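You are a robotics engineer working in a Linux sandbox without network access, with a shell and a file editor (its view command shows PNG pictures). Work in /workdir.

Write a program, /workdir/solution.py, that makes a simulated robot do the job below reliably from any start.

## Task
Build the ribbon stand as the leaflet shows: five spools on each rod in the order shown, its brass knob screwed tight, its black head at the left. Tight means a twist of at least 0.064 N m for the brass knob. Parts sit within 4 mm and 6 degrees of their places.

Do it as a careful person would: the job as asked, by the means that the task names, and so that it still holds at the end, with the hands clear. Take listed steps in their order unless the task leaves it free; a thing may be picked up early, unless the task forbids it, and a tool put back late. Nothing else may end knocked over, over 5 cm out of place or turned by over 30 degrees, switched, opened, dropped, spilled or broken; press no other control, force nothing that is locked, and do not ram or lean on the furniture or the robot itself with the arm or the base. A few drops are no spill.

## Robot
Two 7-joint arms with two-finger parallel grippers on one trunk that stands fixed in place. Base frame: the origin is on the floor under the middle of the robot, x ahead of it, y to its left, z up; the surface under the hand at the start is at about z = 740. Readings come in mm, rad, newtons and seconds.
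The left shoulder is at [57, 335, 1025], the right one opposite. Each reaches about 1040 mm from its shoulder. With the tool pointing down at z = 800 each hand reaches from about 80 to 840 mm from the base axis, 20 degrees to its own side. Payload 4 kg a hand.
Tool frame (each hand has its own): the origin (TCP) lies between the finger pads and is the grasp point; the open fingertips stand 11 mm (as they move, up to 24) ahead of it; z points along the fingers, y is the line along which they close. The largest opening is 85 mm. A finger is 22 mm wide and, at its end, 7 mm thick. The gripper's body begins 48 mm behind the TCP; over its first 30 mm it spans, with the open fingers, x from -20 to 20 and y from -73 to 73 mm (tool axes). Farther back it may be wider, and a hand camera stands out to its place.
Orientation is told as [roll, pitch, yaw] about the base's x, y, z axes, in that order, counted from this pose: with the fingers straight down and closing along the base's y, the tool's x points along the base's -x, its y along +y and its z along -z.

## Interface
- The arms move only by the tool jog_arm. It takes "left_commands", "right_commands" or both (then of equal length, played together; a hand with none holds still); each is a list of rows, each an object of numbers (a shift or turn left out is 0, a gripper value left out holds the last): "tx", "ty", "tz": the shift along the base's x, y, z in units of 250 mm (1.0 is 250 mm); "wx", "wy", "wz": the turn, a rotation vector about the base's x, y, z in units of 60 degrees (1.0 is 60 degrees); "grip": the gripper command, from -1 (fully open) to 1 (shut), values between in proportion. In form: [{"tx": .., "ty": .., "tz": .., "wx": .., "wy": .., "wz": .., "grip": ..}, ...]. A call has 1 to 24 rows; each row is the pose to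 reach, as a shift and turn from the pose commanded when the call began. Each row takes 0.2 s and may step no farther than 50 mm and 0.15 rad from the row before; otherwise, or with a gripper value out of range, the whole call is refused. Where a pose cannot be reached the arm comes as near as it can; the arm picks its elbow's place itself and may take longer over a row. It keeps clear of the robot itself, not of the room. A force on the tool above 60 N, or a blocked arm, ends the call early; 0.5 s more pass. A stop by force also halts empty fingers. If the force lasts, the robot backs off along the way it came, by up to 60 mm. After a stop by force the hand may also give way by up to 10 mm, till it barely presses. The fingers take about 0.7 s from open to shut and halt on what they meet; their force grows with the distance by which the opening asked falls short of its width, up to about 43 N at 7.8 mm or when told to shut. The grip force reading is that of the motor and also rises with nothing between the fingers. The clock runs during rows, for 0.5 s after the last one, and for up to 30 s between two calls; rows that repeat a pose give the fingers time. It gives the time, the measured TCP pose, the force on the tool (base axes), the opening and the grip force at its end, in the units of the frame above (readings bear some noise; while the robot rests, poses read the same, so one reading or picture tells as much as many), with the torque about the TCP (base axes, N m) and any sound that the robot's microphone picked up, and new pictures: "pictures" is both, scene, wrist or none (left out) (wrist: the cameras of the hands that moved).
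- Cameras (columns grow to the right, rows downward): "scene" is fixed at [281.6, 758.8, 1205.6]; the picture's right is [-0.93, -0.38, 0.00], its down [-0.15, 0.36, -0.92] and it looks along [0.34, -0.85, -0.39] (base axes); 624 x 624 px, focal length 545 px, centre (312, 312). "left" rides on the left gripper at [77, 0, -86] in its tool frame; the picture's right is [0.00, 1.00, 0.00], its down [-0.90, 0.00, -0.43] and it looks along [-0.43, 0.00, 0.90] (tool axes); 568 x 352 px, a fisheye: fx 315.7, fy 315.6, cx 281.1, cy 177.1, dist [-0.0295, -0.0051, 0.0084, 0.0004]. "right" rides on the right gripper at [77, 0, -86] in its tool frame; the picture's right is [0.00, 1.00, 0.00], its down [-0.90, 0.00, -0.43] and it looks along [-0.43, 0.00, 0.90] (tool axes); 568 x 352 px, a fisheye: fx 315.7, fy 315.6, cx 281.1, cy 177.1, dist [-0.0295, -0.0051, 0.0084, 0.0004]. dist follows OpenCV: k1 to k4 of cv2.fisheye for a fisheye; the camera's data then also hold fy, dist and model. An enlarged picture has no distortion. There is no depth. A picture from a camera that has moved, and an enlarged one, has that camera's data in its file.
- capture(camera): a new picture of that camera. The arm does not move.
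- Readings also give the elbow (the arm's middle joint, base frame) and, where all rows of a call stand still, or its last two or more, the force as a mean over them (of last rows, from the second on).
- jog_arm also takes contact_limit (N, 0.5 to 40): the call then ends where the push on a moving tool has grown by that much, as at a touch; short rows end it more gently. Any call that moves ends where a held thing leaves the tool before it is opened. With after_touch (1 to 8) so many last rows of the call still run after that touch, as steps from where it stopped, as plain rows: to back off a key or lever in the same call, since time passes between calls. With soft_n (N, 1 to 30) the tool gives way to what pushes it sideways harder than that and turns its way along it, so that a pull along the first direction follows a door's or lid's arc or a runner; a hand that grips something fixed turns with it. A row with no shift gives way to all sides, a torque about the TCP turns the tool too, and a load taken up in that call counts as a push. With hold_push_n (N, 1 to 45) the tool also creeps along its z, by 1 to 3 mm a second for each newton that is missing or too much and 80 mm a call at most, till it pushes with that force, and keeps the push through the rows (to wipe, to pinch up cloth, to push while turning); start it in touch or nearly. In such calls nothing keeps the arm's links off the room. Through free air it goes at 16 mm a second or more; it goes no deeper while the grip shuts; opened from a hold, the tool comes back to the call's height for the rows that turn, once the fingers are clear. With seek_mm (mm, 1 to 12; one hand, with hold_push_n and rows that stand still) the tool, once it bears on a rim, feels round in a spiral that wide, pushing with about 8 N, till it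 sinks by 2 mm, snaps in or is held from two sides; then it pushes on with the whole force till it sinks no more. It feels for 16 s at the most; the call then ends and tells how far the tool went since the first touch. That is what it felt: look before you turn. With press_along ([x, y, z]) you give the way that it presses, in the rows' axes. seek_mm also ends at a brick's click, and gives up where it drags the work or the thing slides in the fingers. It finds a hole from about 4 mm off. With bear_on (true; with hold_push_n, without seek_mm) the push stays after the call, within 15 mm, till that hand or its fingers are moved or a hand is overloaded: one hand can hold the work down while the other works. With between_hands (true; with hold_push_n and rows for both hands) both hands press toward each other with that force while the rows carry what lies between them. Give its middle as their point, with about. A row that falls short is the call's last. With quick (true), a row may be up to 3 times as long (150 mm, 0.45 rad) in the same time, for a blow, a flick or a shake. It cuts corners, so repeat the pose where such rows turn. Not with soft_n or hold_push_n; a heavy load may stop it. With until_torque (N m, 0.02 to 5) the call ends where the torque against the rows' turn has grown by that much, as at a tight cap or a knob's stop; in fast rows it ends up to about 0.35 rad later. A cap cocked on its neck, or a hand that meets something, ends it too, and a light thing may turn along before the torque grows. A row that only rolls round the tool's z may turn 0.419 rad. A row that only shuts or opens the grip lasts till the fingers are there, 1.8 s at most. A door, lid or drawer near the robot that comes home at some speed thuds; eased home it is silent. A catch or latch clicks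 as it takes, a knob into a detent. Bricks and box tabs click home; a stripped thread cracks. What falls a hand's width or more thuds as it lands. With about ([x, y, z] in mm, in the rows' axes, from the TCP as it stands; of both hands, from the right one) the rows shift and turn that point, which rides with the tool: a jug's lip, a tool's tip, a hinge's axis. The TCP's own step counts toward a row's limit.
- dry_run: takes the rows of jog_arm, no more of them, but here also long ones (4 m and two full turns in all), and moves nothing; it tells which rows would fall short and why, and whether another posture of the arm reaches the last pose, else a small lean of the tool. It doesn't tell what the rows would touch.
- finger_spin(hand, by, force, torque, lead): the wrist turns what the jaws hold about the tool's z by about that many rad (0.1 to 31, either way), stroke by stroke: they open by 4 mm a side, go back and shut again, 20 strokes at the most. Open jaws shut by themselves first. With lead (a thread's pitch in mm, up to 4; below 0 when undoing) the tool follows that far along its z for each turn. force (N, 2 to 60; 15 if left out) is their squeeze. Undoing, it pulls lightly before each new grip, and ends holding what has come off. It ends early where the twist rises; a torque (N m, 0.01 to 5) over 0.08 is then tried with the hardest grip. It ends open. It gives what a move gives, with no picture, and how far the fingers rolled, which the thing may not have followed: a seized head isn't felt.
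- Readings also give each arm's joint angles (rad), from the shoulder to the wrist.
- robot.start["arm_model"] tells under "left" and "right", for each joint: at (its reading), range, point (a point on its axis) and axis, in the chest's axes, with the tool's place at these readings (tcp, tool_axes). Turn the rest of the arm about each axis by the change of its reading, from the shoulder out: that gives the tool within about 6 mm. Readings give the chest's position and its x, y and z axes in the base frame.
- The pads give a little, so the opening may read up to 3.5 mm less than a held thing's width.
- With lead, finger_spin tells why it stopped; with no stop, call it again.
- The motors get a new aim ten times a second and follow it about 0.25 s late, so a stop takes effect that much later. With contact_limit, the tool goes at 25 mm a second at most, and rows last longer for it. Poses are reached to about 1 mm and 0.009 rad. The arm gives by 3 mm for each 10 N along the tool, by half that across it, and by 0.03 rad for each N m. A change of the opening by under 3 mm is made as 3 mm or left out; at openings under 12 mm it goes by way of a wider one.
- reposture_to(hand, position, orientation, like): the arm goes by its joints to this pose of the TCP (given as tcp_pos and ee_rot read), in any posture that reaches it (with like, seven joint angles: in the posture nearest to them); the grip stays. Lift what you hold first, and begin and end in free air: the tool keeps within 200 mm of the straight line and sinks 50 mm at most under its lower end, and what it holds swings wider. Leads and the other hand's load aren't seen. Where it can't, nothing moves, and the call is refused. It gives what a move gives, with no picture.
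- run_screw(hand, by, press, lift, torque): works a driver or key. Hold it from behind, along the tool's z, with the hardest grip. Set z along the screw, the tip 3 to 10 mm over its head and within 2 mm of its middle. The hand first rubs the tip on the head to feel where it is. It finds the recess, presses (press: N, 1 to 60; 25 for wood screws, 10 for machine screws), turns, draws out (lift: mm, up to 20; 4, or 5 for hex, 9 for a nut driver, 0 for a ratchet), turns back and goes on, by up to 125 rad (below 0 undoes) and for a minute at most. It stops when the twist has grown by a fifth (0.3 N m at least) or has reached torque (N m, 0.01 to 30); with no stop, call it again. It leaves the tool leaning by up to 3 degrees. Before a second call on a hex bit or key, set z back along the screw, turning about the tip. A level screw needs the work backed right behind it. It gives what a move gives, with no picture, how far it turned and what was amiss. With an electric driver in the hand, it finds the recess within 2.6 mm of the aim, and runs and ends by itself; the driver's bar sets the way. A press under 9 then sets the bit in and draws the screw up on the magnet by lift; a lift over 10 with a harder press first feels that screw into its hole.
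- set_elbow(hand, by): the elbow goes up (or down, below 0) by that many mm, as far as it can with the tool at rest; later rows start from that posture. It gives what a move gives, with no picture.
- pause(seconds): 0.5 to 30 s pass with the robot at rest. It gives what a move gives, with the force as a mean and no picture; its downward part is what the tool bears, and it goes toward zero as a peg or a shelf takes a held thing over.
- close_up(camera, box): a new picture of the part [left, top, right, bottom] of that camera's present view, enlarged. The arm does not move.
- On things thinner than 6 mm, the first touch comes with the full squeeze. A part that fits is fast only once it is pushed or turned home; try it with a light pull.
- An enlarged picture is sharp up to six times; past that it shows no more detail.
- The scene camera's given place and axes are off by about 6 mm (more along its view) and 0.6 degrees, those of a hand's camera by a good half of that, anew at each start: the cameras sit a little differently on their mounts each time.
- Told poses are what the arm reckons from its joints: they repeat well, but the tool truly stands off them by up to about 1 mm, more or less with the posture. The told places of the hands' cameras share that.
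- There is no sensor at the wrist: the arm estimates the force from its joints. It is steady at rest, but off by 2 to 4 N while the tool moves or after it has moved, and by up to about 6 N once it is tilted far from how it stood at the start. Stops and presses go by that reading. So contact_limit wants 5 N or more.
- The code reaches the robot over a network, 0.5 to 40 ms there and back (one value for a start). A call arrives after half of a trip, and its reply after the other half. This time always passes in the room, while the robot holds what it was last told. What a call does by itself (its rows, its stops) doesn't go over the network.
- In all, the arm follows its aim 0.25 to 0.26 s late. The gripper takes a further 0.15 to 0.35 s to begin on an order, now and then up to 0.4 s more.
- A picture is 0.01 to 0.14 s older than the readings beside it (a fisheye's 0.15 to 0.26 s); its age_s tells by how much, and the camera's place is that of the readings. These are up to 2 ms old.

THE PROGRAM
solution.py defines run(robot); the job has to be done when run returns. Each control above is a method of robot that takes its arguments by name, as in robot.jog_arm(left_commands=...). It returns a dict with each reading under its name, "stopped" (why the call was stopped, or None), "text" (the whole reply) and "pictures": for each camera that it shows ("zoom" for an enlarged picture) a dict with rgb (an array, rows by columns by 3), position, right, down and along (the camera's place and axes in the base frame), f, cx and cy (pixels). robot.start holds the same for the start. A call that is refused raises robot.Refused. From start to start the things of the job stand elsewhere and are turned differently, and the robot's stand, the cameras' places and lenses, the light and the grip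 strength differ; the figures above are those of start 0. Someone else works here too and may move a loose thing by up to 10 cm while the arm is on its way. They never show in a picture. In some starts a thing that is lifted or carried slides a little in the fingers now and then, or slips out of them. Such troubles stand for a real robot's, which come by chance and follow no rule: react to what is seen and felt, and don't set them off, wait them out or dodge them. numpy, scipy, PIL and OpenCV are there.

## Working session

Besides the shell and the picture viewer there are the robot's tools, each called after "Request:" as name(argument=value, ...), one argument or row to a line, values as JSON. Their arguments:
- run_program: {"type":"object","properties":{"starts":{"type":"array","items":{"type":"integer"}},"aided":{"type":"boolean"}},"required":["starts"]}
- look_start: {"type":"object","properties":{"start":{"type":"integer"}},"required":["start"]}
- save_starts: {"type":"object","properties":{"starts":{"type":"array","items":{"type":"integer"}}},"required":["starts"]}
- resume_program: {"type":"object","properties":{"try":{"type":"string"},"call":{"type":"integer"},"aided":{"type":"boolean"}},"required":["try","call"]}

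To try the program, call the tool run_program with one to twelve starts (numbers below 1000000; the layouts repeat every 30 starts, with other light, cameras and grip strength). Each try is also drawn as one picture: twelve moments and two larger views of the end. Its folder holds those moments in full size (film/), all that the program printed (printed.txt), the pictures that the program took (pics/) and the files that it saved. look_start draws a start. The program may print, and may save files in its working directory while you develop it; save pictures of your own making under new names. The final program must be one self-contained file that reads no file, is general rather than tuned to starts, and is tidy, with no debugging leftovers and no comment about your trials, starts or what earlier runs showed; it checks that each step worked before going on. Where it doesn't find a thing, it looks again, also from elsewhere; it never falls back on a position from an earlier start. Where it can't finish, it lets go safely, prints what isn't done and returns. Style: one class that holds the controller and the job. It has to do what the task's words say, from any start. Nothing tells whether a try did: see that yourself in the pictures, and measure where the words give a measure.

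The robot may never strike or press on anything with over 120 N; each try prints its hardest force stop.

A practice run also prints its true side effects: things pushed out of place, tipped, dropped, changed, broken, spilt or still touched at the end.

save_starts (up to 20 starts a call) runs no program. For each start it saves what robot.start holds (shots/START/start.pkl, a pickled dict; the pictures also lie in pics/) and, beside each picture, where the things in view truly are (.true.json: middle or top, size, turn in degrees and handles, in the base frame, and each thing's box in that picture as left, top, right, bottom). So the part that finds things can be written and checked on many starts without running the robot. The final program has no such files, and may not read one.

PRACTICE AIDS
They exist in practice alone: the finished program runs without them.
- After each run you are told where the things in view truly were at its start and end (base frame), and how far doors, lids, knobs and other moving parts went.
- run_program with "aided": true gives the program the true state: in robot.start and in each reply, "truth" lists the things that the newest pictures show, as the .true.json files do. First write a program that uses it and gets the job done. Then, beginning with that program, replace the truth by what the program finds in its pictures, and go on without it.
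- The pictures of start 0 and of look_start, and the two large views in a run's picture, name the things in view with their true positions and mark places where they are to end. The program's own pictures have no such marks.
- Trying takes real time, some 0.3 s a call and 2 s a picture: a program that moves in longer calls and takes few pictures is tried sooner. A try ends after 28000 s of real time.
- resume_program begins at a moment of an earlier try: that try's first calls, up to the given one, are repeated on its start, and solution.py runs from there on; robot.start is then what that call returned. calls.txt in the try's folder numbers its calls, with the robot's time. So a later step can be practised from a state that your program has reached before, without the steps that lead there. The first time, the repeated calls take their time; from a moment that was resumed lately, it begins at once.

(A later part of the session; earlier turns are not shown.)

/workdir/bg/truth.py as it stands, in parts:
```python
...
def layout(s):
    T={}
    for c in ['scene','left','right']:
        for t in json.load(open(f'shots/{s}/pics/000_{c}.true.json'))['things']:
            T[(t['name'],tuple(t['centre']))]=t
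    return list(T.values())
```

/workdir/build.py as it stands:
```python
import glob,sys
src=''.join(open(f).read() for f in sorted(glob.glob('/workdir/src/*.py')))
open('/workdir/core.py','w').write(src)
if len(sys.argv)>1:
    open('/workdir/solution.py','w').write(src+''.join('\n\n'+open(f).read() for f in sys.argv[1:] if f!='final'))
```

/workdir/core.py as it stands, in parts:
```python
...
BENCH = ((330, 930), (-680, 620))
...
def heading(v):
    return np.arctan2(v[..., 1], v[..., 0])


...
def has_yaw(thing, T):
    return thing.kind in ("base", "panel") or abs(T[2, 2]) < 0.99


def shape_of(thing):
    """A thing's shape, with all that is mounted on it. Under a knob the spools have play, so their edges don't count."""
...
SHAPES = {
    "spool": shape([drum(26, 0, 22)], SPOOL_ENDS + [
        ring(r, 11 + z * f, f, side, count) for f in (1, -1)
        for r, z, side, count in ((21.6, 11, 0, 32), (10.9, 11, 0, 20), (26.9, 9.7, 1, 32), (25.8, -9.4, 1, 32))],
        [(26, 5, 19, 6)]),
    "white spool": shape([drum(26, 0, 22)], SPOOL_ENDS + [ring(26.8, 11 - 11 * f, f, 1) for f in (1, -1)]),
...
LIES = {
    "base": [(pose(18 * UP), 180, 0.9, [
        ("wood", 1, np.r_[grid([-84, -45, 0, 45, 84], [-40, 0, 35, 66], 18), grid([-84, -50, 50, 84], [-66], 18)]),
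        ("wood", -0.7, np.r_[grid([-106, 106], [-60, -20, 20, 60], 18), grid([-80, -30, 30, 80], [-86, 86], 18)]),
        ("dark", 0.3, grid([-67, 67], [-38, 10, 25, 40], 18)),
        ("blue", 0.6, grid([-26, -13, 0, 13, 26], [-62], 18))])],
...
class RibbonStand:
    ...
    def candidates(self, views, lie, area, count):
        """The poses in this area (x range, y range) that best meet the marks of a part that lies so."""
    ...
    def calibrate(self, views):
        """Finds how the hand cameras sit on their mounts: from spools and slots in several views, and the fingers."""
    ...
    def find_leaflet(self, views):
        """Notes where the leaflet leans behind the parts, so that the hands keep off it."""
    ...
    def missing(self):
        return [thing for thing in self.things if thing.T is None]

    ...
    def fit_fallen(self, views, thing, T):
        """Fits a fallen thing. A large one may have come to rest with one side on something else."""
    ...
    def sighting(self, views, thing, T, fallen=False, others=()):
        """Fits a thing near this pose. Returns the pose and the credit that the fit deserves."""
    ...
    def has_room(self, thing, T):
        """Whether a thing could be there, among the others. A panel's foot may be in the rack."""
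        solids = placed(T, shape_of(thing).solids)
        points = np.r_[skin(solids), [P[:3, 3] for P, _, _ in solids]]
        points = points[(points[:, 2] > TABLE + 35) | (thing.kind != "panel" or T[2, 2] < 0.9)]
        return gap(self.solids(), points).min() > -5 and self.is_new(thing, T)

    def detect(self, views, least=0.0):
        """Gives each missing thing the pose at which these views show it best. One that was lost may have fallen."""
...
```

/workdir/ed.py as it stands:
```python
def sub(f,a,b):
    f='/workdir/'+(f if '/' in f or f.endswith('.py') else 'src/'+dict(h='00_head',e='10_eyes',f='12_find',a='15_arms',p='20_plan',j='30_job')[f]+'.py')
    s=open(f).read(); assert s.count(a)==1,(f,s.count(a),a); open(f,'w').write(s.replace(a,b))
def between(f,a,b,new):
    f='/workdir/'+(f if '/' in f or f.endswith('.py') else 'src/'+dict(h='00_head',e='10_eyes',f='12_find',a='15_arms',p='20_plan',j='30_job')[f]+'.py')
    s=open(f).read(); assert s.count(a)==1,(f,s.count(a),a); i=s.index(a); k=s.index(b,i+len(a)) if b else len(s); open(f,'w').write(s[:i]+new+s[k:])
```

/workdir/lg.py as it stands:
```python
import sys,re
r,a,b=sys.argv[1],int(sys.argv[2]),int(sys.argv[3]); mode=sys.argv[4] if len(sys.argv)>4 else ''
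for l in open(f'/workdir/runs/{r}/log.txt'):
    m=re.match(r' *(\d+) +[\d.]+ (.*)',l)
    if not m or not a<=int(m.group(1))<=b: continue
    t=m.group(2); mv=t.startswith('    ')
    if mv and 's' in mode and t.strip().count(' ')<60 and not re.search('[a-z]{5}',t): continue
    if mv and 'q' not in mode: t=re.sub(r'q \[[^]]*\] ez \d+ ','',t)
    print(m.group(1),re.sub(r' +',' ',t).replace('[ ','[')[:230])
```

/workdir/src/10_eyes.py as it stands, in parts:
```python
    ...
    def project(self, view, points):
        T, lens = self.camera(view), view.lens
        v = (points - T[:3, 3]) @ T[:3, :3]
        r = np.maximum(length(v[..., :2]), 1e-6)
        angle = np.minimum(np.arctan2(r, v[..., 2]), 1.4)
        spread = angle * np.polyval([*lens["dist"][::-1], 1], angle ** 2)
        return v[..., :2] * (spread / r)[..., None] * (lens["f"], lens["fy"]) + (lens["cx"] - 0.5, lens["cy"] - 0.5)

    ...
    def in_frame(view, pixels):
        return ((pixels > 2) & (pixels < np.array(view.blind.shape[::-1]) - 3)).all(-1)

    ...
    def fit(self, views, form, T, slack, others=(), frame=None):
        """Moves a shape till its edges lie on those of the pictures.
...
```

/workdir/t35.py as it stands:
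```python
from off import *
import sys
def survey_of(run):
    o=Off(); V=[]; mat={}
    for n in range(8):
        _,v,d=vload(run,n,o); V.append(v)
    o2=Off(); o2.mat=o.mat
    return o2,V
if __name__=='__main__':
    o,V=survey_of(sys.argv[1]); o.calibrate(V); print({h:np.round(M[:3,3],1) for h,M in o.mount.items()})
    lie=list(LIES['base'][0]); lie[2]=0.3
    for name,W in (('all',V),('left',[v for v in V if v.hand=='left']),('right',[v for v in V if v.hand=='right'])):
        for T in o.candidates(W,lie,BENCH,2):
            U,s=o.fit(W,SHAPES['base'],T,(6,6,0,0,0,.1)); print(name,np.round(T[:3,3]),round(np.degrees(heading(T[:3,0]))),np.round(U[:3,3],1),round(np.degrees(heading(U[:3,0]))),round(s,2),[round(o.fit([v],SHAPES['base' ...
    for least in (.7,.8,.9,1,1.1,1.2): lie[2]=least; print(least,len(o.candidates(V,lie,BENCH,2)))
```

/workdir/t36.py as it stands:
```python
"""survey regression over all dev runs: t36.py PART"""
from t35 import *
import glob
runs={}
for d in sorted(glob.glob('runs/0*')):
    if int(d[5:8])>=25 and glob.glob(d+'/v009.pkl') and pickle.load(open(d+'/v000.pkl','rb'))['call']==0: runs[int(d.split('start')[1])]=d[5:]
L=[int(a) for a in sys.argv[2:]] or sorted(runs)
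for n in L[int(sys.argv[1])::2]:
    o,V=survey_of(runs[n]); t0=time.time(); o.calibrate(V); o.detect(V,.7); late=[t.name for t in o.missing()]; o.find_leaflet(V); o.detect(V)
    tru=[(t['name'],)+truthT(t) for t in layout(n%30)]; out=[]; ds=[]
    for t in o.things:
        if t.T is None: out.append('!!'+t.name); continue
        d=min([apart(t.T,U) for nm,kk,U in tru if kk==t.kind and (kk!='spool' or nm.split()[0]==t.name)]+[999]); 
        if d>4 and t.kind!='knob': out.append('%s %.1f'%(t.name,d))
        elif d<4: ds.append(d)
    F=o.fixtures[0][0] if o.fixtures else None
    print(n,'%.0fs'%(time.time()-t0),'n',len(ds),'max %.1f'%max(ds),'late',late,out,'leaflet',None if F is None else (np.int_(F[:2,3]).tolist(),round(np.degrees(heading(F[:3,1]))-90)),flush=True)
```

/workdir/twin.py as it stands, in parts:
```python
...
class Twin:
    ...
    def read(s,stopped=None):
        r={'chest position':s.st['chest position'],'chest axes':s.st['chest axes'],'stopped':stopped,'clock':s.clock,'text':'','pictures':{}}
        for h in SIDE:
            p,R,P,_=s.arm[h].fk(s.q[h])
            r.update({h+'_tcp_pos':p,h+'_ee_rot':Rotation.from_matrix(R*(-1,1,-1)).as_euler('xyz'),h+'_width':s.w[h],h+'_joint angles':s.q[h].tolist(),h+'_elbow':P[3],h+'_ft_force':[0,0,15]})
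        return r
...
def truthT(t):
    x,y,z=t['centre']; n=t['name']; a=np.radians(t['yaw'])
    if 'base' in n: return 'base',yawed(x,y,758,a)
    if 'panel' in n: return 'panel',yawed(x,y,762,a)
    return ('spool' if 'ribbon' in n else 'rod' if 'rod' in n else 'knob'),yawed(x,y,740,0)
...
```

```bash
cd /workdir && export OMP_NUM_THREADS=1 OPENBLAS_NUM_THREADS=1; python3 build.py; (python3 t36.py 0 > /tmp/s0 2>&1 & sleep 2; python3 t36.py 1 > /tmp/s1 2>&1; wait); cat /tmp/s0 /tmp/s1 | sort -n | cut -c1-170
```

```text
0 17s n 16 max 1.2 late [] [] leaflet ([1020, -117], 4)
1 19s n 16 max 1.3 late ['panel'] [] leaflet ([987, 36], 6)
2 16s n 16 max 3.4 late [] [] leaflet ([1010, -23], 4)
3 21s n 15 max 1.3 late ['panel', 'panel', 'knob', 'white'] ['!!panel'] leaflet ([993, -89], 8)
4 16s n 16 max 1.1 late [] [] leaflet ([905, -79], -8)
5 18s n 16 max 2.0 late ['panel'] [] leaflet ([1013, -39], -3)
6 15s n 16 max 1.5 late [] [] leaflet ([937, 59], -4)
7 19s n 16 max 1.7 late ['panel', 'white'] [] leaflet ([945, -87], 8)
8 17s n 16 max 1.9 late ['red', 'white'] [] leaflet ([962, -18], -3)
9 16s n 16 max 1.3 late ['red'] [] leaflet ([852, -1], 8)
10 18s n 16 max 1.3 late ['panel', 'white'] [] leaflet ([977, -139], 3)
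11 19s n 16 max 2.6 late ['panel', 'white'] [] leaflet ([1018, 16], 3)
12 16s n 16 max 1.9 late ['knob'] [] leaflet ([920, -49], 0)
13 14s n 16 max 1.7 late ['white'] [] leaflet ([974, -46], -4)
14 16s n 16 max 1.9 late ['panel'] [] leaflet ([945, 109], 0)
16 15s n 16 max 2.0 late [] [] leaflet ([955, -34], -2)
18 18s n 16 max 1.6 late ['panel', 'red', 'white'] [] leaflet ([961, -139], -3)
19 17s n 16 max 2.1 late ['panel', 'red', 'black', 'white'] [] leaflet ([993, -122], 6)
30 14s n 16 max 1.0 late [] [] leaflet ([1020, -119], 3)
31 16s n 16 max 1.5 late [] [] leaflet ([986, 36], 6)
32 16s n 16 max 2.7 late [] [] leaflet ([1010, -29], 4)
33 19s n 16 max 1.2 late ['panel', 'knob'] [] leaflet ([992, -88], 8)
34 15s n 16 max 0.8 late [] [] leaflet ([906, -79], -8)
35 15s n 16 max 1.8 late ['panel'] [] leaflet ([1013, -38], -3)
36 14s n 16 max 1.9 late ['rod'] [] leaflet ([938, 60], -4)
37 16s n 16 max 2.2 late ['white'] [] leaflet ([947, -87], 8)
38 18s n 16 max 2.1 late ['panel'] [] leaflet ([961, -17], -3)
39 16s n 16 max 1.4 late [] [] leaflet ([851, -1], 8)
40 19s n 16 max 1.9 late ['panel', 'white'] [] leaflet ([977, -140], 3)
41 16s n 16 max 0.8 late [] [] leaflet ([1016, 18], 3)
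42 16s n 16 max 2.9 late ['white'] [] leaflet ([922, -52], 0)
43 13s n 16 max 1.5 late ['white'] [] leaflet ([975, -48], -4)
44 17s n 16 max 2.2 late ['panel'] [] leaflet ([946, 108], 0)
45 19s n 16 max 1.4 late ['panel', 'panel', 'white'] [] leaflet ([951, -118], 4)
46 14s n 16 max 2.0 late [] [] leaflet ([955, -35], -2)
47 14s n 16 max 2.6 late [] [] leaflet ([931, -165], -10)
48 15s n 16 max 0.7 late ['red', 'white'] [] leaflet ([962, -140], -3)
49 15s n 16 max 2.7 late ['black', 'white'] [] leaflet ([995, -124], 6)
60 14s n 16 max 1.3 late ['white'] [] leaflet ([1020, -117], 4)
61 18s n 16 max 1.4 late ['panel', 'panel', 'white'] [] leaflet ([986, 34], 6)
62 17s n 16 max 1.7 late ['panel'] [] leaflet ([1009, -23], 4)
63 17s n 16 max 1.9 late ['panel', 'knob'] [] leaflet ([993, -88], 8)
64 14s n 16 max 1.3 late [] [] leaflet ([906, -78], -8)
65 17s n 16 max 1.6 late ['panel', 'panel'] [] leaflet ([1013, -23], -2)
66 17s n 15 max 1.6 late ['panel', 'panel', 'knob', 'purple'] ['!!knob'] leaflet ([937, 75], -4)
67 16s n 16 max 2.0 late ['white'] [] leaflet ([947, -87], 8)
68 15s n 16 max 1.7 late ['red'] [] leaflet ([961, -17], -3)
69 15s n 16 max 1.7 late ['red'] [] leaflet ([850, 0], 8)
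70 17s n 16 max 1.0 late ['panel', 'white'] [] leaflet ([977, -139], 3)
71 15s n 16 max 1.5 late ['white'] [] leaflet ([1017, 18], 3)
72 15s n 16 max 2.7 late ['white'] [] leaflet ([921, -52], 0)
73 15s n 16 max 2.6 late ['white'] [] leaflet ([974, -49], -4)
126 15s n 16 max 2.7 late [] [] leaflet ([938, 60], -4)
130 18s n 16 max 1.6 late ['panel'] [] leaflet ([977, -139], 3)
183 15s n 16 max 1.2 late ['purple', 'white'] [] leaflet ([992, -87], 8)
199 18s n 15 max 1.3 late ['panel'] ['!!panel'] leaflet ([993, -121], 6)
```

```bash
cd /workdir && ls -d runs/*_start3 runs/*_start199 runs/*_start66; grep -h "detect\|survey" runs/041_start199/log.txt | head -5 | cut -c1-400; for d in runs/02[5-9]_start3 runs/03*_start3; do [ -f $d/log.txt ] && echo $d && grep -h "detect\|survey" $d/log.txt | head -4 | cut -c1-300; done; cat > t41.py <<'EOF'
from t35 import *
run=sys.argv[1]; kind=sys.argv[2]; n=int(run.split('start')[1])
o,V=survey_of(run); o.calibrate(V); o.detect(V,.75); o.find_leaflet(V); o.detect(V)
print([t.name for t in o.missing()])
t=[t for t in o.missing() if t.kind==kind][0]
for tr in layout(n%30):
    k,T=truthT(tr)
    if k==kind:
        print('true',np.round(T[:3,3]),tr['yaw'],'sight',o.sighting(V,t,T)[1],o.fit(V,SHAPES[kind],T,(3,3,0,0,0,.03*(kind=='panel')))[1],[round(o.fit([v],SHAPES[kind],T,(1,1,0,0,0,0))[1],2) for v in V],'room',o.has_room(t,T))
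lie=list(LIES[kind][0])
for least in (lie[2],lie[2]*.8,lie[2]*.6):
    lie[2]=least
    print(least,[(np.round(T[:2,3]).tolist(),round(np.degrees(heading(T[:3,0]))),round(o.sighting(V,t,T)[1],2)) for T in o.candidates(V,lie,BENCH,6)])
EOF
export OMP_NUM_THREADS=1; python3 t41.py 041_start199 panel & python3 t41.py 041_start66 knob; wait
```

```text
runs/003_start3
runs/004_start3
runs/005_start3
runs/006_start3
runs/017_start3
runs/027_start3
runs/028_start3
runs/035_start66
runs/041_start199
runs/041_start66
   0    0.0 > survey 220
   4   14.3 detect [('base', [703, -107, 758], 1.0), ('panel', [727, 80, 762], 1.0), ('rod', [609, 78, 740], 1.0), ('knob', [648, 332, 740], 1.0), ('panel', None, None), ('rod', [632, 259, 740], 1.0), ('knob', [485, 301, 740], 1.0), ('red', [881, -403, 740], 1.0), ('orange', [786, -257, 740], 1.0), ('yellow', [514, -396, 740], 1.0), ('green', [654, -272, 740], 1.0), ('teal', [508, -541, 740], 1.0)
   4   14.3 detect [('panel', None, None)]
   5   33.2 > survey 220
   9   43.9 detect [('panel', [749, 133, 762], 1.0)]
runs/027_start3
   0    0.0 > survey 220
   4   14.1 detect [('base', [562, -20, 758], 1.0), ('panel', [758, 114, 762], 1.0), ('rod', [612, 144, 740], 1.0), ('knob', [525, 272, 740], 1.0), ('panel', None, None), ('rod', [537, 207, 740], 1.0), ('knob', [546, 391, 740], 1.0), ('red', [768, -259, 740], 1.0), ('orange', [744, -87, 740], 1.0), 
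   5   32.4 > survey 220
   9   43.0 detect [('panel', None, None)]
runs/028_start3
   0    0.0 > survey 220
   4   14.1 detect [('base', [562, -20, 758], 1.0), ('panel', [758, 114, 762], 1.0), ('rod', [612, 144, 740], 1.0), ('knob', [525, 272, 740], 1.0), ('panel', None, None), ('rod', [537, 207, 740], 1.0), ('knob', [546, 391, 740], 1.0), ('red', [768, -259, 740], 1.0), ('orange', [744, -87, 740], 1.0), 
   5   34.3 > survey 220
   9   44.9 detect [('panel', [772, 172, 762], 1.0)]
['knob']
true [485. 191. 740.] -120.0 sight 0.7988165680473372 0.7988165680473372 [np.float64(0.64), np.float64(0.84), np.float64(0.57), nan, np.float64(0.88), np.float64(0.77), np.float64(0.55), np.float64(0.91)] room True
0.45 [([926.0, -454.0], 0, np.float64(0.0)), ([826.0, -120.0], 0, np.float64(0.0)), ([848.0, 186.0], 0, np.float64(0.0)), ([898.0, -528.0], 0, np.float64(0.0)), ([672.0, 232.0], 0, np.float64(0.0))]
0.36000000000000004 [([926.0, -454.0], 0, np.float64(0.0)), ([826.0, -120.0], 0, np.float64(0.0)), ([848.0, 186.0], 0, np.float64(0.0)), ([898.0, -528.0], 0, np.float64(0.0)), ([672.0, 232.0], 0, np.float64(0.0)), ([736.0, 42.0], 0, np.float64(0.0))]
0.27 [([926.0, -454.0], 0, np.float64(0.0)), ([826.0, -120.0], 0, np.float64(0.0)), ([848.0, 186.0], 0, np.float64(0.0)), ([898.0, -528.0], 0, np.float64(0.0)), ([672.0, 232.0], 0, np.float64(0.0)), ([736.0, 42.0], 0, np.float64(0.0))]
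['panel']
true [751. 134. 762.] -113.0 sight 0.7164582629266644 0.7177574318978185 [np.float64(0.8), np.float64(0.17), np.float64(0.85), nan, np.float64(0.85), np.float64(0.85), nan, np.float64(0.88)] room True
true [727.  79. 762.] -113.0 sight 0.748564867967853 0.748564867967853 [np.float64(0.78), np.float64(0.38), np.float64(0.98), nan, np.float64(0.83), np.float64(0.84), np.float64(1.0), np.float64(0.83)] room False
0.7 [([720.0, 82.0], -115, np.float64(0.75)), ([741.0, 133.0], -110, np.float64(0.0)), ([762.0, 58.0], 55, np.float64(0.0)), ([696.0, 94.0], -120, np.float64(0.0)), ([552.0, 565.0], -90, np.float64(0.0)), ([519.0, 565.0], -90, np.float64(0.0))]
0.5599999999999999 [([720.0, 82.0], -115, np.float64(0.75)), ([741.0, 133.0], -110, np.float64(0.0)), ([762.0, 58.0], 55, np.float64(0.0)), ([696.0, 94.0], -120, np.float64(0.0)), ([552.0, 565.0], -90, np.float64(0.0)), ([519.0, 565.0], -90, np.float64(0.0))]
0.42 [([720.0, 82.0], -115, np.float64(0.75)), ([741.0, 133.0], -110, np.float64(0.0)), ([762.0, 58.0], 55, np.float64(0.0)), ([696.0, 94.0], -120, np.float64(0.0)), ([552.0, 565.0], -90, np.float64(0.0)), ([519.0, 565.0], -90, np.float64(0.0))]
```

```bash
cd /workdir && cat > t42.py <<'EOF'
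from t35 import *
run=sys.argv[1]; n=int(run.split('start')[1]); o,V=survey_of(run); o.calibrate(V)
rows=[]
for p in eval(sys.argv[2]):
    ims=[]
    for v in V:
        u=o.project(v,np.array(p,float)); im=cv2.getRectSubPix(np.clip(v.rgb/v.ceiling*255,0,255).astype(np.uint8),(46,46),tuple(map(float,u)))
        ims.append(cv2.resize(im[...,::-1],None,fx=3,fy=3,interpolation=cv2.INTER_NEAREST)*o.in_frame(v,u).astype(np.uint8))
    rows.append(np.hstack(ims))
cv2.imwrite('v/a.png',np.vstack(rows))
o.detect(V); print([(t.name,np.round(t.T[:3,3])) for t in o.things if t.kind=='knob' and t.T is not None])
EOF
python3 t42.py 041_start66 "[(485,191,755),(672,232,755)]"; grep -h "detect\|survey" runs/041_start66/log.txt | head -5 | cut -c1-700
```

```text
[('knob', array([579., 273., 740.]))]
   0    0.0 > survey 220
   4   14.1 detect [('base', [645, 1, 758], 1.0), ('panel', None, None), ('rod', [442, 132, 740], 1.0), ('knob', None, None), ('panel', None, None), ('rod', [470, 9, 740], 1.0), ('knob', None, None), ('red', [756, -150, 740], 1.0), ('orange', [668, -144, 740], 1.0), ('yellow', [439, -190, 740], 1.0), ('green', [549, -167, 740], 1.0), ('teal', [480, -281, 740], 1.0), ('black', [681, -279, 740], 1.0), ('blue', [460, -105, 740], 1.0), ('purple', None, None), ('pink', [502, -373, 740], 1.0), ('white', [662, -404, 740], 1.0)]
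   4   14.1 detect [('panel', [723, 166, 762], 1.0), ('knob', [579, 273, 740], 1.0), ('panel', [722, 226, 762], 1.0), ('knob', None, None), ('purple', [692, 315, 740], 1.0)]
   5   34.4 > survey 220
   9   45.0 detect [('knob', [484, 190, 740], 1.0)]
```

View /workdir/v/a.png

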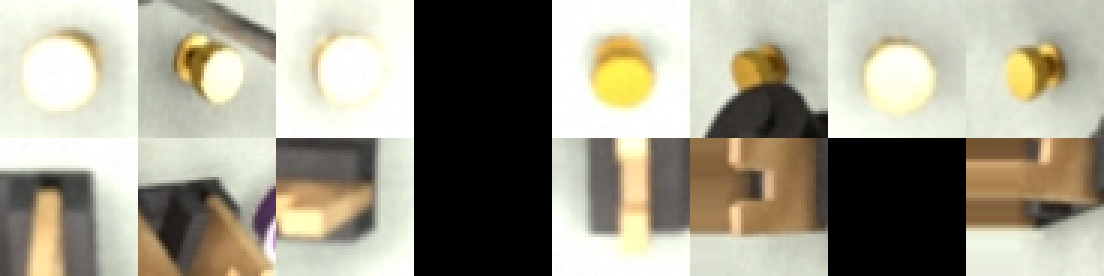

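```bash
cd /workdir && cat >> ed.py <<'EOF'
def anywhere(a,b):
    import glob
    fs=[f for f in sorted(glob.glob('/workdir/src/*.py')) if a in open(f).read()]
    assert len(fs)==1,(a,fs); sub(fs[0][9:],a,b)
EOF
cat > /tmp/e.py <<'EOF'
from ed import *
anywhere('''        T, share = (self.fit_fallen(views, thing, T) if fallen else
                    self.fit(views, shape_of(thing), T, (6, 6, 0, 0, 0, 0.1 * has_yaw(thing, T)), others))
''','''        slack = (10, 10, 0, 0, 0, 0.1) if has_yaw(thing, T) else (6, 6, 0, 0, 0, 0)
        T, share = self.fit_fallen(views, thing, T) if fallen else self.fit(views, shape_of(thing), T, slack, others)
''')
EOF
PYTHONPATH=. python3 /tmp/e.py; export OMP_NUM_THREADS=1 OPENBLAS_NUM_THREADS=1; python3 build.py; (python3 t36.py 0 3 199 1 5 7 10 11 14 18 19 33 45 61 65 66 130 > /tmp/s0 2>&1 & sleep 2; python3 t36.py 1 3 199 1 5 7 10 11 14 18 19 33 45 61 65 66 130 > /tmp/s1 2>&1; wait); cat /tmp/s0 /tmp/s1 | sort -n | cut -c1-170; python3 lg.py 035_start68 176 200 | cut -c1-230
```

```text
1 14s n 16 max 1.3 late ['panel'] [] leaflet ([987, 36], 6)
3 16s n 16 max 1.3 late ['panel', 'panel', 'knob', 'white'] [] leaflet ([993, -89], 8)
5 14s n 16 max 2.0 late ['panel'] [] leaflet ([1013, -39], -3)
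7 15s n 16 max 1.7 late ['panel', 'white'] [] leaflet ([945, -87], 8)
10 15s n 16 max 1.3 late ['panel', 'white'] [] leaflet ([977, -139], 3)
11 13s n 16 max 2.6 late ['white'] [] leaflet ([1018, 16], 3)
14 14s n 16 max 1.9 late ['panel'] [] leaflet ([945, 109], 0)
18 15s n 16 max 1.6 late ['panel', 'red', 'white'] [] leaflet ([961, -139], -3)
19 15s n 16 max 2.1 late ['panel', 'red', 'black', 'white'] [] leaflet ([993, -122], 6)
33 16s n 16 max 1.2 late ['panel', 'knob'] [] leaflet ([992, -88], 8)
45 16s n 16 max 1.4 late ['panel', 'panel', 'white'] [] leaflet ([951, -118], 4)
61 15s n 16 max 1.4 late ['panel', 'panel', 'white'] [] leaflet ([986, 34], 6)
65 15s n 16 max 1.6 late ['panel', 'panel'] [] leaflet ([1013, -23], -2)
66 15s n 15 max 1.6 late ['panel', 'panel', 'knob', 'purple'] ['!!knob'] leaflet ([937, 75], -4)
130 15s n 16 max 1.6 late ['panel'] [] leaflet ([977, -139], 3)
199 13s n 16 max 1.6 late [] [] leaflet ([993, -121], 6)
176  l n1 err [-0.7 0.4 -8.4] [-2 3 0] p [570 136 919] F [1.4, 0.7, 2.6] Tz 0.02 w 27.6 
176 < wind 15.0
177  l n1 err [-1.5 -0.3 -1.5] [5 6 -1] p [569 135 918] F [1.0, -0.9, 0.3] Tz -0.01 w 60.3 
178  l n24 err [0.9 0.7 -0.5] [-2 -4 2] p [570 136 920] F [-0.9, 1.8, 0.5] Tz 0.0 w 60.3 
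178  confirm v42 front rod +6 share0 0.79 max 0.79 [0.5 -0.4 0. ] TRUTH [-1.1 -0.7 0. ] yaw 0.0 81.0 tilt 0.0 0
179  l n1 err [-0.2 -0. -0.8] [3 2 2] p [570 135 920] F [0.9, -0.2, -0.3] Tz 0.15 w 60.0 
180  l n1 err [-0.3 -0.4 0.7] [0 0 0] p [569 135 921] F [-0.3, 0.9, 0.1] Tz -0.02 w 27.9 
180 > wind 15
181  l n22 err [2. -0.5 -2.3] [-5 -13 -4] p [571 134 919] F [-0.7, 0.6, 15.7] Tz -0.06 w 27.9 
182  l n1 err [-1.2 0. -8. ] [1 1 -2] p [570 134 919] F [0.5, -1.0, 1.4] Tz 0.03 w 27.9 
182 < wind 15.7
183  l n1 err [-1.1 0.8 -2. ] [-2 9 0] p [569 135 917] F [0.1, 0.4, 0.9] Tz 0.03 w 60.3 
184  l n24 err [0.6 -0. -0.2] [6 -4 2] p [570 135 921] F [-1.3, -0.2, 0.0] Tz -0.02 w 60.3 
184  confirm v43 front rod +6 share0 0.70 max 0.70 [0.6 -0.5 0. ] TRUTH [-0.5 -0.2 0. ] yaw 0.0 80.0 tilt 0.0 0
185  l n1 err [-0.7 -0.3 -0.3] [-5 2 2] p [570 134 921] F [-0.7, -0.3, 0.9] Tz -0.04 w 60.3 
186  l n1 err [0.1 0. 0.1] [1 1 0] p [570 134 921] F [-0.6, -0.2, 1.2] Tz -0.07 w 27.9 
186 > wind 15
187  l n22 err [2.7 -1.4 -2.1] [-1 -9 2] p [573 133 919] F [-1.1, 0.4, 16.4] Tz 0.04 w 27.9 
188  l n1 err [-1.1 0.2 -8.2] [0 2 -1] p [572 133 919] F [1.4, -0.8, 3.8] Tz -0.06 w 27.9 
188 < wind 16.4
189  l n1 err [0. 0. 0.] [0 0 0] p [572 133 919] F [0.2, -0.1, 0.1] Tz -0.03 w 60.3 
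190  l n24 err [-1.2 0.9 -2.5] [9 -3 -3] p [569 136 918] F [-0.4, 0.9, -0.1] Tz -0.15 w 60.3 
190  confirm v44 front rod +6 share0 0.68 max 0.69 [1.1 -2.7 0. ] TRUTH [-0.4 -0.9 0. ] yaw 0.0 -106.0 tilt 0.0 0
191  l n1 err [-0.4 0.5 0.3] [-1 4 -1] p [571 133 921] F [-0.7, 0.8, -0.5] Tz -0.13 w 60.3 
192  l n1 err [0. 0.1 -0.1] [0 0 0] p [571 133 921] F [-0.9, 0.5, -0.2] Tz -0.13 w 27.6 
192 > wind 15
193  l n22 err [2.6 -1.7 -1.1] [-5 -12 6] p [574 131 920] F [-0.1, 1.0, 15.9] Tz 0.08 w 27.6 
194  l n1 err [-0.9 0.3 -8. ] [0 2 -2] p [573 131 920] F [1.5, -0.2, 4.6] Tz 0.06 w 27.6 
194 < wind 15.9
195  l n1 err [0. -0.4 0.6] [-2 0 0] p [573 131 921] F [-0.8, 0.9, 0.4] Tz -0.01 w 60.3 
195 > knob_height front rod .
196  l n1 err [-0.1 0. -0.5] [0 0 0] p [573 131 920] F [-0.7, 0.9, 0.1] Tz -0.03 w 60.3 
197  l n5 err [-1.6 1.8 -3. ] [8 9 0] p [571 133 958] F [-0.1, -0.8, -1.4] Tz 0.03 w 60.3 
197  lose front rod [572. 132. 740.]
197  confirm v45 front rod +6 share0 0.16 max 0.18 
197 SETBACK the front rod isn't where it was
197 > look_at .
198  l n12 err [-0.2 -0.4 -0.5] [0 0 -1] p [565 130 970] F [1.3, 0.3, 1.1] Tz -0.02 w 85.2 
199  l n12 err [0.4 -0.2 0.4] [0 -1 -3] p [560 125 970] F [-1.7, 0.3, 0.5] Tz -0.06 w 85.2 
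200  l n13 err [-0. 0.9 -0.4] [1 -1 1] p [556 120 970] F [-0.2, 0.3, 1.3] Tz -0.02 w 85.2 
```

```bash
cd /workdir && cat res.py; cat cfg_res.py | head -30; cat t30.py; sed -n 190,200p runs/035_start68/calls.txt | cut -c1-200; cat runs/035_start68/printed.txt | tail -20 | cut -c1-300
```

```text
"""res.py RUN VIEW FROM TO: solution.py that goes on from the state saved with that view, with steps FROM..TO"""
import sys,pickle,base64,subprocess,re
run,n,a,b=sys.argv[1],*map(int,sys.argv[2:5])
d=pickle.load(open(f'runs/{run}/v{n:03d}.pkl','rb')); d0=pickle.load(open(f'runs/{run}/v008.pkl','rb'))
front=min(t.T[0,3] for t in d0['things'] if t.T is not None)
st=dict(things=d['things'],mount=d['mount'],mat=d['mat'],fixtures=d['fixtures'],hand=d['hand'],held=d['held'],front=front)
open('cfg_res.py','w').write(f'''
import base64 as _b
class Res(Dev):
    def look_round(s):
        vars(s).update(_pk.loads(_b.b64decode({base64.b64encode(pickle.dumps(st))!r}))); s.base=[t for t in s.things if t.kind=='base'][0]
    def steps(s): return list(Dev.steps(s))[{a}:{b}]
def run(robot):
    s=Res(robot)
    try: s.build()
    except Exception as e:
        s.log(_tb.format_exc()); print('EXC',repr(e))
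    s.log('END real',round(_tm.time()-s.t0)); print('calls',s.calls,'clock',s.reading['clock'])
''')
subprocess.run(['python3','build.py','dev.py','cfg_res.py']); print('resume at call',d['call'])

import base64 as _b
class Res(Dev):
    def look_round(s):
        vars(s).update(_pk.loads(_b.b64decode(b'gASVyRkAAAAAAAB9lCiMBnRoaW5nc5RdlCiMBXR5cGVzlIwPU2ltcGxlTmFtZXNwYWNllJOUKVKUfZQojARraW5klIwEYmFzZZSMBG5hbWWUaAmMAVSUjBZudW1weS5fY29yZS5tdWx0aWFycmF5lIwMX3JlY29uc3RydWN0lJOUjAVudW1weZSMB25kYXJyYXmUk5RLAIWUQwFilIeUUpQoSwFLBEsEhpRoD4wFZHR5cGWUk5SMAmY4lImIh5RSlChLA4wBPJROTk5K/////0r/////SwB0lGKJQ4AN7ZKPcHrpv+409pl5XOM/AAAAAAAAAABrEheXJwmFQO009pl5XOO/De2Sj3B66b8AAAAAAAAAAFLEYEAPk1vAAAAAAAAAAAAAAAAAAAAAAAEAAAAAAPA/AAAAAACwh0AAAAAAAAAAAAAAAAAAAAAAAAAAAAAAAAAAAAAAAADwP5R0lGKMB2d1ZXNzZXOUXZSMBXBhcnRzlF2UKGgFKVKUfZQoaAiMBXBhbmVslGgKaCZoC2gOaBFLAIWUaBOHlFKUKEsBSwRLBIaUaBuJQ4AAAAAAAADwPwAAAAAAAAAAAAAAAAAAAAAAAAAAAMBQwAAAAAAAAAAAAAAAAAAA8D8AAAAAAAAAAAAAAAAAAAAAAAAAAAAAAAAAAAAAAAAAAAAAAAAAAPA/AAAAAAAAAAAAAAAAAAAAAAAAAAAAAAAAAAAAAAAAAAAAAAAAAADwP5R0lGJoIF2UaCJdlHViaAUpUpR9lChoCGgmaApoJmgLaA5oEUsAhZRoE4eUUpQoSwFLBEsEhpRoG4lDgAAAAAAAAPA/AAAAAAAAAAAAAAAAAAAAAAAAAAAAwFBAAAAAAAAAAAAAAAAAAADwPwAAAAAAAAAAAAAAAAAAAAAAAAAAAAAAAAAAAAAAAAAAAAAAAAAA8D8AAAAAAAAAAAAAAAAAAAAAAAAAAAAAAAAAAAAAAAAAAAAAAAAAAPA/lHSUYmggXZRoIl2UdWJldWJoBSlSlH2UKGgIjANyb2SUaApoO2gLaA5oEUsAhZRoE4eUUpQoSwFLBEsEhpRoG4lDgAAAAAAAAPA/AAAAAAAAAAAAAAAAAAAAAOPXtimixINAAAAAAAAAAAAAAAAAAADwPwAAAAAAAAAAERxYi/YjcEAAAAAAAAAAAAAAAAAAAAAAAAAAAAAA8D8AAAAAACCHQAAAAAAAAAAAAAAAAAAAAAAAAAAAAAAAAAAAAAAAAPA/lHSUYmggXZRoIl2UdWJoBSlSlH2UKGgIjARrbm9ilGgKaEZoC2gOaBFLAIWUaBOHlFKUKEsBSwRLBIaUaBuJQ4AAAAAAAADwPwAAAAAAAAAAAAAAAAAAAACH6Rt22GF+QAAAAAAAAAAAAAAAAAAA8D8AAAAAAAAAABf4a00UrXJAAAAAAAAAAAAAAAAAAAAAAAAAAAAAAPA/AAAAAAAgh0AAAAAAAAAAAAAAAAAAAAAAAAAAAAAAAAAAAAAAAADwP5R0lGJoIF2UaCJdlHViaAUpUpR9lChoCGg7aAqMCWZyb250IHJvZJRoC05oIF2UKGgOaBFLAIWUaBOHlFKUKEsBSwRLBIaUaBuJQ4DGyE1v23zKPxDf9x+QMeI/DO2Sj3B66b95xzjOOmaGQCqZS4ycbdG/1Ul1pBbx57/sNPaZeVzjv3Ti6/CS5jrAHS1SQvYR7r/1C4p0qOPVPwAAAAAAALA8AAAAAABEiUAAAAAAAAAAAAAAAAAAAAAAAAAAAAAAAAAAAAAAAADwP5R0lGJoDmgRSwCFlGgTh5RSlChLAUsESwSGlGgbiUOAbrm0SrNA5j9L//yF10zmv68qMG3edMY/Raf2JHb2gkCMjpI43N7mP+RbV9TNRuY/+1VoazpUsb/C8bFauqBSQBV7mhuNMLO/miV4GDcTxj/0c7uo2m3vPwAAAAAAIIdAAAAAAAAAAAAAAAAAAAAAAAAAAAAAAAAAAAAAAAAA8D+UdJRiZWgiXZQoaAUpUpR9lChoCIwFc3Bvb2yUaAqMA3JlZJRoC2gOaBFLAIWUaBOHlFKUKEsBSwRLBIaUaBuJQ4AAAAAAAADwPwA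AAAAAAAAAAAAAAAAAAAAAAAAAAAAAAAAAAAAAAAAAAAAAAAAA8D8AAAAAAAAAAAAAAAAAAAAAAAAAAAAAAAAAAAAAAAAAAAAAAAAAAPA/AAAAAAAAPEAAAAAAAAAAAAAAAAAAAAAAAAAAAAAAAAAAAAAAAADwP5R0lGJoIF2UKGgOaBFLAIWUaBOHlFKUKEsBSwRLBIaUaBuJQ4AbLVJC9hHuP/MLinSo49U/AAAAAAAAAAC4L3Rj0xGDQPMLinSo49W/Gy1SQvYR7j8AAAAAAAAAAOzUFF3RJ1NAAAAAAAAAAAAAAAAAAAAAAP///////+8/AAAAAAAQiEAAAAAAAAAAAAAAAAAAAAAAAAAAAAAAAAAAAAAAAADwP5R0lGJoDmgRSwCFlGgTh5RSlChLAUsESwSGlGgbiUOA76EEcYSr6z9xwfJa6RLgPyqbtCCVaFg/H2OKnpd8i0DsZgP97RLgvwVGtWp8q+s/ODepwMMSZT8rFlDy2jB5wLTsKsieoNA+LWpWHiZaaL8IAuK79v/vPwAAAAAAIIdAAAAAAAAAAAAAAAAAAAAAAAAAAAAAAAAAAAAAAAAA8D+UdJRiZWgiXZR1YmgFKVKUfZQoaAhoYmgKjAZvcmFuZ2WUaAtoDmgRSwCFlGgTh5RSlChLAUsESwSGlGgbiUOAAAAAAAAA8D8AAAAAAAAAAAAAAAAAAAAAAAAAAAAAAAAAAAAAAAAAAAAAAAAAAPA/AAAAAAAAAAAAAAAAAAAAAAAAAAAAAAAAAAAAAAAAAAAAAAAAAADwPwAAAAAAAElAAAAAAAAAAAAAAAAAAAAAAAAAAAAAAAAAAAAAAAAA8D+UdJRiaCBdlGgiXZR1YmgFKVKUfZQoaAhoYmgKjAZ5ZWxsb3eUaAtoDmgRSwCFlGgTh5RSlChLAUsESwSGlGgbiUOAAAAAAAAA8D8AAAAAAAAAAAAAAAAAAAAAAAAAAAAAAAAAAAAAAAAAAAAAAAAAAPA/AAAAAAAAAAAAAAAAAAAAAAAAAAAAAAAAAAAAAAAAAAAAAAAAAADwPwAAAAAAAFJAAAAAAAAAAAAAAAAAAAAAAAAAAAAAAAAAAAAAAAAA8D+UdJRiaCBdlChoDmgRSwCFlGgTh5RSlChLAUsESwSGlGgbiUOAGy1SQvYR7j/zC4p0qOPVPwAAAAAAAAAArsXleFASg0DzC4p0qOPVvxstUkL2Ee4/AAAAAAAAAAArqimrUyVTQAAAAAAAAAAAAAAAAAAAAAD////////vPwAAAAAAcIlAAAAAAAAAAAAAAAAAAAAAAAAAAAAAAAAAAAAAAAAA8D+UdJRiaA5oEUsAhZRoE4eUUpQoSwFLBEsEhpRoG4lDgHvCrLt7/Oc/DJGYQBgY5T93Os8k7MOuP6Q3i+kABYFApwscvy0q5b/iTfjj5vvnP+uAhKTm/pw/eC1Y7shPU8ALon9x5ACbv4d9irceN6+/axAcHejt7z8AAAAAACCHQAAAAAAAAAAAAAAAAAAAAAAAAAAAAAAAAAAAAAAAAPA/lHSUYmVoIl2UdWJoBSlSlH2UKGgIaGJoCowFZ3JlZW6UaAtoDmgRSwCFlGgTh5RSlChLAUsESwSGlGgbiUOAAAAAAAAA8D8AAAAAAAAAAAAAAAAAAAAAAAAAAAAAAAAAAAAAAAAAAAAAAAAAAPA/AAAAAAAAAAAAAAAAAAAAAAAAAAAAAAAAAAAAAAAAAAAAAAAAAADwPwAAAAAAgFdAAAAAAAAAAAAAAAAAAAAAAAAAAAAAAAAAAAAAAAAA8D+UdJRiaCBdlChoDmgRSwCFlGgTh5RSlChLAUsESwSGlGgbiUOAGy1SQvYR7j/zC4p0qOPVPwAAAAAAAAAAsrtDdEoUg0DzC4p0qOPVvxstUkL2Ee4/AAAAAAAAAAAsp6c9myxTQAAAAAAAAAAAAAAAAAAAAAD////////vPwAAAAAAIIpAAAAAAAAAAAAAAAAAAAAAAAAAAAAAAAAAAAAAAAAA8D+UdJRiaA5oEUsAhZRoE4eUUpQoSwFLBEsEhpRoG4lDgCqkoInbEnQ/DN2Fqt3/77/jspeqsDJov7egJ4ZZdoRAm9m40Ob/7z8hjwlB2hJ0P46aRtEJk+I+1E+Gpc4WccDVbiQb1JHXPq357ey0Mmi/P6fM2fb/7z8AAAAAACCHQAAAAAAAAAAAAAAAAAAAAAAAAAAAAAAAAAAAAAAAAPA/lHSUYmVoIl2UdWJoBSlSlH2UKGgIaGJoCowEdGVhbJRoC2gOaBFLAIWUaBOHlFKUKEsBSwRLBIaUaBuJQ4AAAAAAAADwPwAAAAAAAAAAAAAAAAAAAAAAAAAAAAAAAAAAAAAAAAAAAAAAAAAA8D8AAAAAAAAAAAAAAAAAAAAAAAA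AAAAAAAAAAAAAAAAAAAAAAAAAAPA/AAAAAAAAXUAAAAAAAAAAAAAAAAAAAAAAAAAAAAAAAAAAAAAAAADwP5R0lGJoIF2UaA5oEUsAhZRoE4eUUpQoSwFLBEsEhpRoG4lDgAAAAAAAAPA/AAAAAAAAAAAAAAAAAAAAALdxgWun0X9AAAAAAAAAAAAAAAAAAADwPwAAAAAAAAAA22J79vPxgMAAAAAAAAAAAAAAAAAAAAAAAAAAAAAA8D8AAAAAACCHQAAAAAAAAAAAAAAAAAAAAAAAAAAAAAAAAAAAAAAAAPA/lHSUYmFoIl2UdWJoBSlSlH2UKGgIaEZoCmhGaAtoDmgRSwCFlGgTh5RSlChLAUsESwSGlGgbiUOAAAAAAAAA8D8AAAAAAAAAAAAAAAAAAAAAAAAAAAAAAAAAAAAAAAAAAAAAAAAAAPA/AAAAAAAAAAAAAAAAAAAAAAAAAAAAAAAAAAAAAAAAAAAAAAAAAADwPwAAAAAA4GFAAAAAAAAAAAAAAAAAAAAAAAAAAAAAAAAAAAAAAAAA8D+UdJRiaCBdlChoDmgRSwCFlGgTh5RSlChLAUsESwSGlGgbiUOAHBY8UreR5D85UM+ib4PovwAAAAAAAAAA+qf0ursOg0A5UM+ib4PoPxwWPFK3keQ/AAAAAAAAAABhFYO8BS9TQAAAAAAAAAAAAAAAAAAAAAAAAAAAAADwPwAAAAAAsItAAAAAAAAAAAAAAAAAAAAAAAAAAAAAAAAAAAAAAAAA8D+UdJRiaA5oEUsAhZRoE4eUUpQoSwFLBEsEhpRoG4lDgLdid5vroes/lyzb1GUj4L8SxFIJYmtQP7VUpI/EQIRARUpn62cj4D9onDr456HrPxoCV2eKW1y/vxRTORexdEBlelHzjHXfPn7V7/VKYmA/Fms/zvv/7z8AAAAAACCHQAAAAAAAAAAAAAAAAAAAAAAAAAAAAAAAAAAAAAAAAPA/lHSUYmVoIl2UdWJldWJoBSlSlH2UKGgIaGJoCowFYmxhY2uUaAtoDmgRSwCFlGgTh5RSlChLAUsESwSGlGgbiUOAAAAAAAAA8D8AAAAAAAAAAAAAAAAAAAAAZGREHtQriEAAAAAAAAAAAAAAAAAAAPA/AAAAAAAAAAAMCbd4PG91wAAAAAAAAAAAAAAAAAAAAAAAAAAAAADwPwAAAAAAIIdAAAAAAAAAAAAAAAAAAAAAAAAAAAAAAAAAAAAAAAAA8D+UdJRiaCBdlGgOaBFLAIWUaBOHlFKUKEsBSwRLBIaUaBuJQ4AAAAAAAADwPwAAAAAAAAAAAAAAAAAAAAD0RFJkay6IQAAAAAAAAAAAAAAAAAAA8D8AAAAAAAAAAAB6dOSBbHXAAAAAAAAAAAAAAAAAAAAAAAAAAAAAAPA/AAAAAAAgh0AAAAAAAAAAAAAAAAAAAAAAAAAAAAAAAAAAAAAAAADwP5R0lGJhaCJdlHViaAUpUpR9lChoCGhiaAqMBGJsdWWUaAtoDmgRSwCFlGgTh5RSlChLAUsESwSGlGgbiUOAAAAAAAAA8D8AAAAAAAAAAAAAAAAAAAAAsxb5TJuvgEAAAAAAAAAAAAAAAAAAAPA/AAAAAAAAAAB7EfCKLzVywAAAAAAAAAAAAAAAAAAAAAAAAAAAAADwPwAAAAAAIIdAAAAAAAAAAAAAAAAAAAAAAAAAAAAAAAAAAAAAAAAA8D+UdJRiaCBdlGgiXZR1YmgFKVKUfZQoaAhoYmgKjAZwdXJwbGWUaAtoDmgRSwCFlGgTh5RSlChLAUsESwSGlGgbiUOAAAAAAAAA8D8AAAAAAAAAAAAAAAAAAAAAL/jv9FqRh0AAAAAAAAAAAAAAAAAAAPA/AAAAAAAAAAA4JtJDjdBuQAAAAAAAAAAAAAAAAAAAAAAAAAAAAADwPwAAAAAAIIdAAAAAAAAAAAAAAAAAAAAAAAAAAAAAAAAAAAAAAAAA8D+UdJRiaCBdlGgiXZR1YmgFKVKUfZQoaAhoYmgKjARwaW5rlGgLaA5oEUsAhZRoE4eUUpQoSwFLBEsEhpRoG4lDgMmnY3B8/e8/+hwHw1d3l7/9VYARQESDP8lNHk34QIJA/mnvoOKRlz9JqvwOWv3vP4pPAzUFHoa/D6v0PxoZfMD30ilk58CCvyDjloTPjYY/p0Ul5Sj/7z8557Z7q0iHQAAAAAAAAAAAAAAAAAAAAAAAAAAAAAAAAAAAAAAAAPA/lHSUYmggXZRoDmgRSwCFlGgTh5RSlChLAUsESwSGlGgbiUOAAAAAAAAA8D8AAAAAAAAAAAAAAAAAAAAANVTFeEJDgkAAAAAAAAAAAAAAAAAAAPA/AAAAAAAAAAD9vYsQQE98wAAAAAAAAAAAAAAAAAAAAAAAAAAAAADwPwAAAAA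AIIdAAAAAAAAAAAAAAAAAAAAAAAAAAAAAAAAAAAAAAAAA8D+UdJRiYWgiXZR1YmgFKVKUfZQoaAhoYmgKjAV3aGl0ZZRoC2gOaBFLAIWUaBOHlFKUKEsBSwRLBIaUaBuJQ4AAAAAAAADwPwAAAAAAAAAAAAAAAAAAAACxERaivAGGQAAAAAAAAAAAAAAAAAAA8D8AAAAAAAAAAE90yx7MTH/AAAAAAAAAAAAAAAAAAAAAAAAAAAAAAPA/AAAAAAAgh0AAAAAAAAAAAAAAAAAAAAAAAAAAAAAAAAAAAAAAAADwP5R0lGJoIF2UaCJdlHViZYwFbW91bnSUfZQojARsZWZ0lGgOaBFLAIWUaBOHlFKUKEsBSwRLBIaUaBuJQ4AO0SdZ3P/vPw1DnziPv1q/u/Cxw6Ptdj9P0EVpHXXdP3P72Q7vs1o/PI3u8/z/7z/ypBPMql9AP2gPRvEytwRAYxS2kHzudr/kp3+HEBNAv/KxnOHe/+8/Jv8f0gexG8AAAAAAAAAAAAAAAAAAAAAAAAAAAAAAAAAAAAAAAADwP5R0lGKMBXJpZ2h0lGgOaBFLAIWUaBOHlFKUKEsBSwRLBIaUaBuJQ4BhPp2K9P/vP6AnUxEMh2i/cCjWTL70Vr94q0aS/3PwvzIIjCCXiWg/b58oz/X/7z/nzx5TlFFMP5KRc4Ztn+C/KhBGpNzpVj9XURe1vnRMv9eSiCj9/+8/rtE3Kw4p/L8AAAAAAAAAAAAAAAAAAAAAAAAAAAAAAAAAAAAAAADwP5R0lGJ1jANtYXSUfZQoah0BAABoDmgRSwCFlGgTh5RSlChLAUsDhZRoGIwCZjSUiYiHlFKUKEsDaBxOTk5K/////0r/////SwB0lGKJQwziZ0lDxvtPQ5HZRUOUdJRiaiQBAABoDmgRSwCFlGgTh5RSlChLAUsDhZRqMwEAAIlDDDquQkP4B0pDNCM/Q5R0lGJ1jAhmaXh0dXJlc5RdlChoDmgRSwCFlGgTh5RSlChLAUsESwSGlGgbiUOA4OHe5ePO3z8Kt/EFQ/27vwII2CXzi+u/Uppxt1Yej0AOt/EFQ/2rP9zh3uXjzu8/Tan+ekw9uL9HLJXB3RZfwKxMWOh6tus/AAAAAAAAAAADAAAAAADgPwAAAAAAmIpAAAAAAAAAAAAAAAAAAAAAAAAAAAAAAAAAAAAAAAAA8D+UdJRiaA5oEUsAhZRoE4eUUpQoSwFLA4WUaBuJQxgAAAAAAIBiQAAAAAAAQGpAAAAAAAAARECUdJRiiYeUaA5oEUsAhZRoE4eUUpQoSwFLBEsEhpRoG4lDgJw0AX20D9m/iIUhy85x7T8AAAAAAAAAAG+r8xv4vYZAiIUhy85x7b+cNAF9tA/ZvwAAAAAAAAAAPMOdHmiXU0AAAAAAAAAAAAAAAAAAAAAAAAAAAAAA8D8AAAAAAJiHQAAAAAAAAAAAAAAAAAAAAAAAAAAAAAAAAAAAAAAAAPA/lHSUYmgOaBFLAIWUaBOHlFKUKEsBSwOFlGgbiUMYAAAAAAAAM0AAAAAAAABOQAAAAAAAAC5AlHSUYomHlGgOaBFLAIWUaBOHlFKUKEsBSwRLBIaUaBuJQ4BjSqMdRM/YvxJPgi1wf+0/AAAAAAAAAADWzO6iZnmHQBFPgi1wf+2/Y0qjHUTP2L8AAAAAAAAAAA8kkwosumBAAAAAAAAAAAAAAAAAAAAAAAAAAAAAAPA/AAAAAACYh0AAAAAAAAAAAAAAAAAAAAAAAAAAAAAAAAAAAAAAAADwP5R0lGJqVAEAAImHlGWMBGhhbmSUah0BAACMBGhlbGSUTowFZnJvbnSUaAyMBnNjYWxhcpSTlGgYjAJmOJSJiIeUUpQoSwNoHE5OTkr/////Sv////9LAHSUYkMIh+kbdthhfkCUhpRSlHUu')));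 s.base=[t for t in s.things if t.kind=='base'][0]
    def steps(s): return list(Dev.steps(s))[10:11]
def run(robot):
    s=Res(robot)
    try: s.build()
    except Exception as e:
        s.log(_tb.format_exc()); print('EXC',repr(e))
    s.log('END real',round(_tm.time()-s.t0)); print('calls',s.calls,'clock',s.reading['clock'])
import sys,glob,re,numpy as np
np.set_printoptions(precision=0,suppress=True,linewidth=200)
for r in sys.argv[1:]:
  for d in sorted(glob.glob('runs/%s_*'%r)):
    log=open(d+'/log.txt').read().split('\n'); out=d[5:]
    for rod in ('front rod','rear rod'):
        v=[np.array(m.group(1).split(),float)[:2] for l in log for m in [re.search(r'confirm v\d+ %s \+6 share0 \S+ max \S+ \[(.*?)\]'%rod,l)] if m and not re.search(r'tilt (8|9)\d',l)]
        if v: out+=' | '+' '.join('%.0f'%np.hypot(*x) for x in v)+' = %.0f'%np.hypot(*np.sum(v,0))
    print(out)
190 477.1 s jog_arm
191 478.0 s jog_arm
192 479.3 s jog_arm
193 488.0 s jog_arm
194 488.7 s jog_arm
195 490.3 s jog_arm
196 491.0 s jog_arm
197 492.5 s jog_arm
198 495.6 s jog_arm
199 498.5 s jog_arm
200 501.6 s jog_arm
41 the red isn't where it was
197 the front rod isn't where it was
calls 428 clock 1096.3
```

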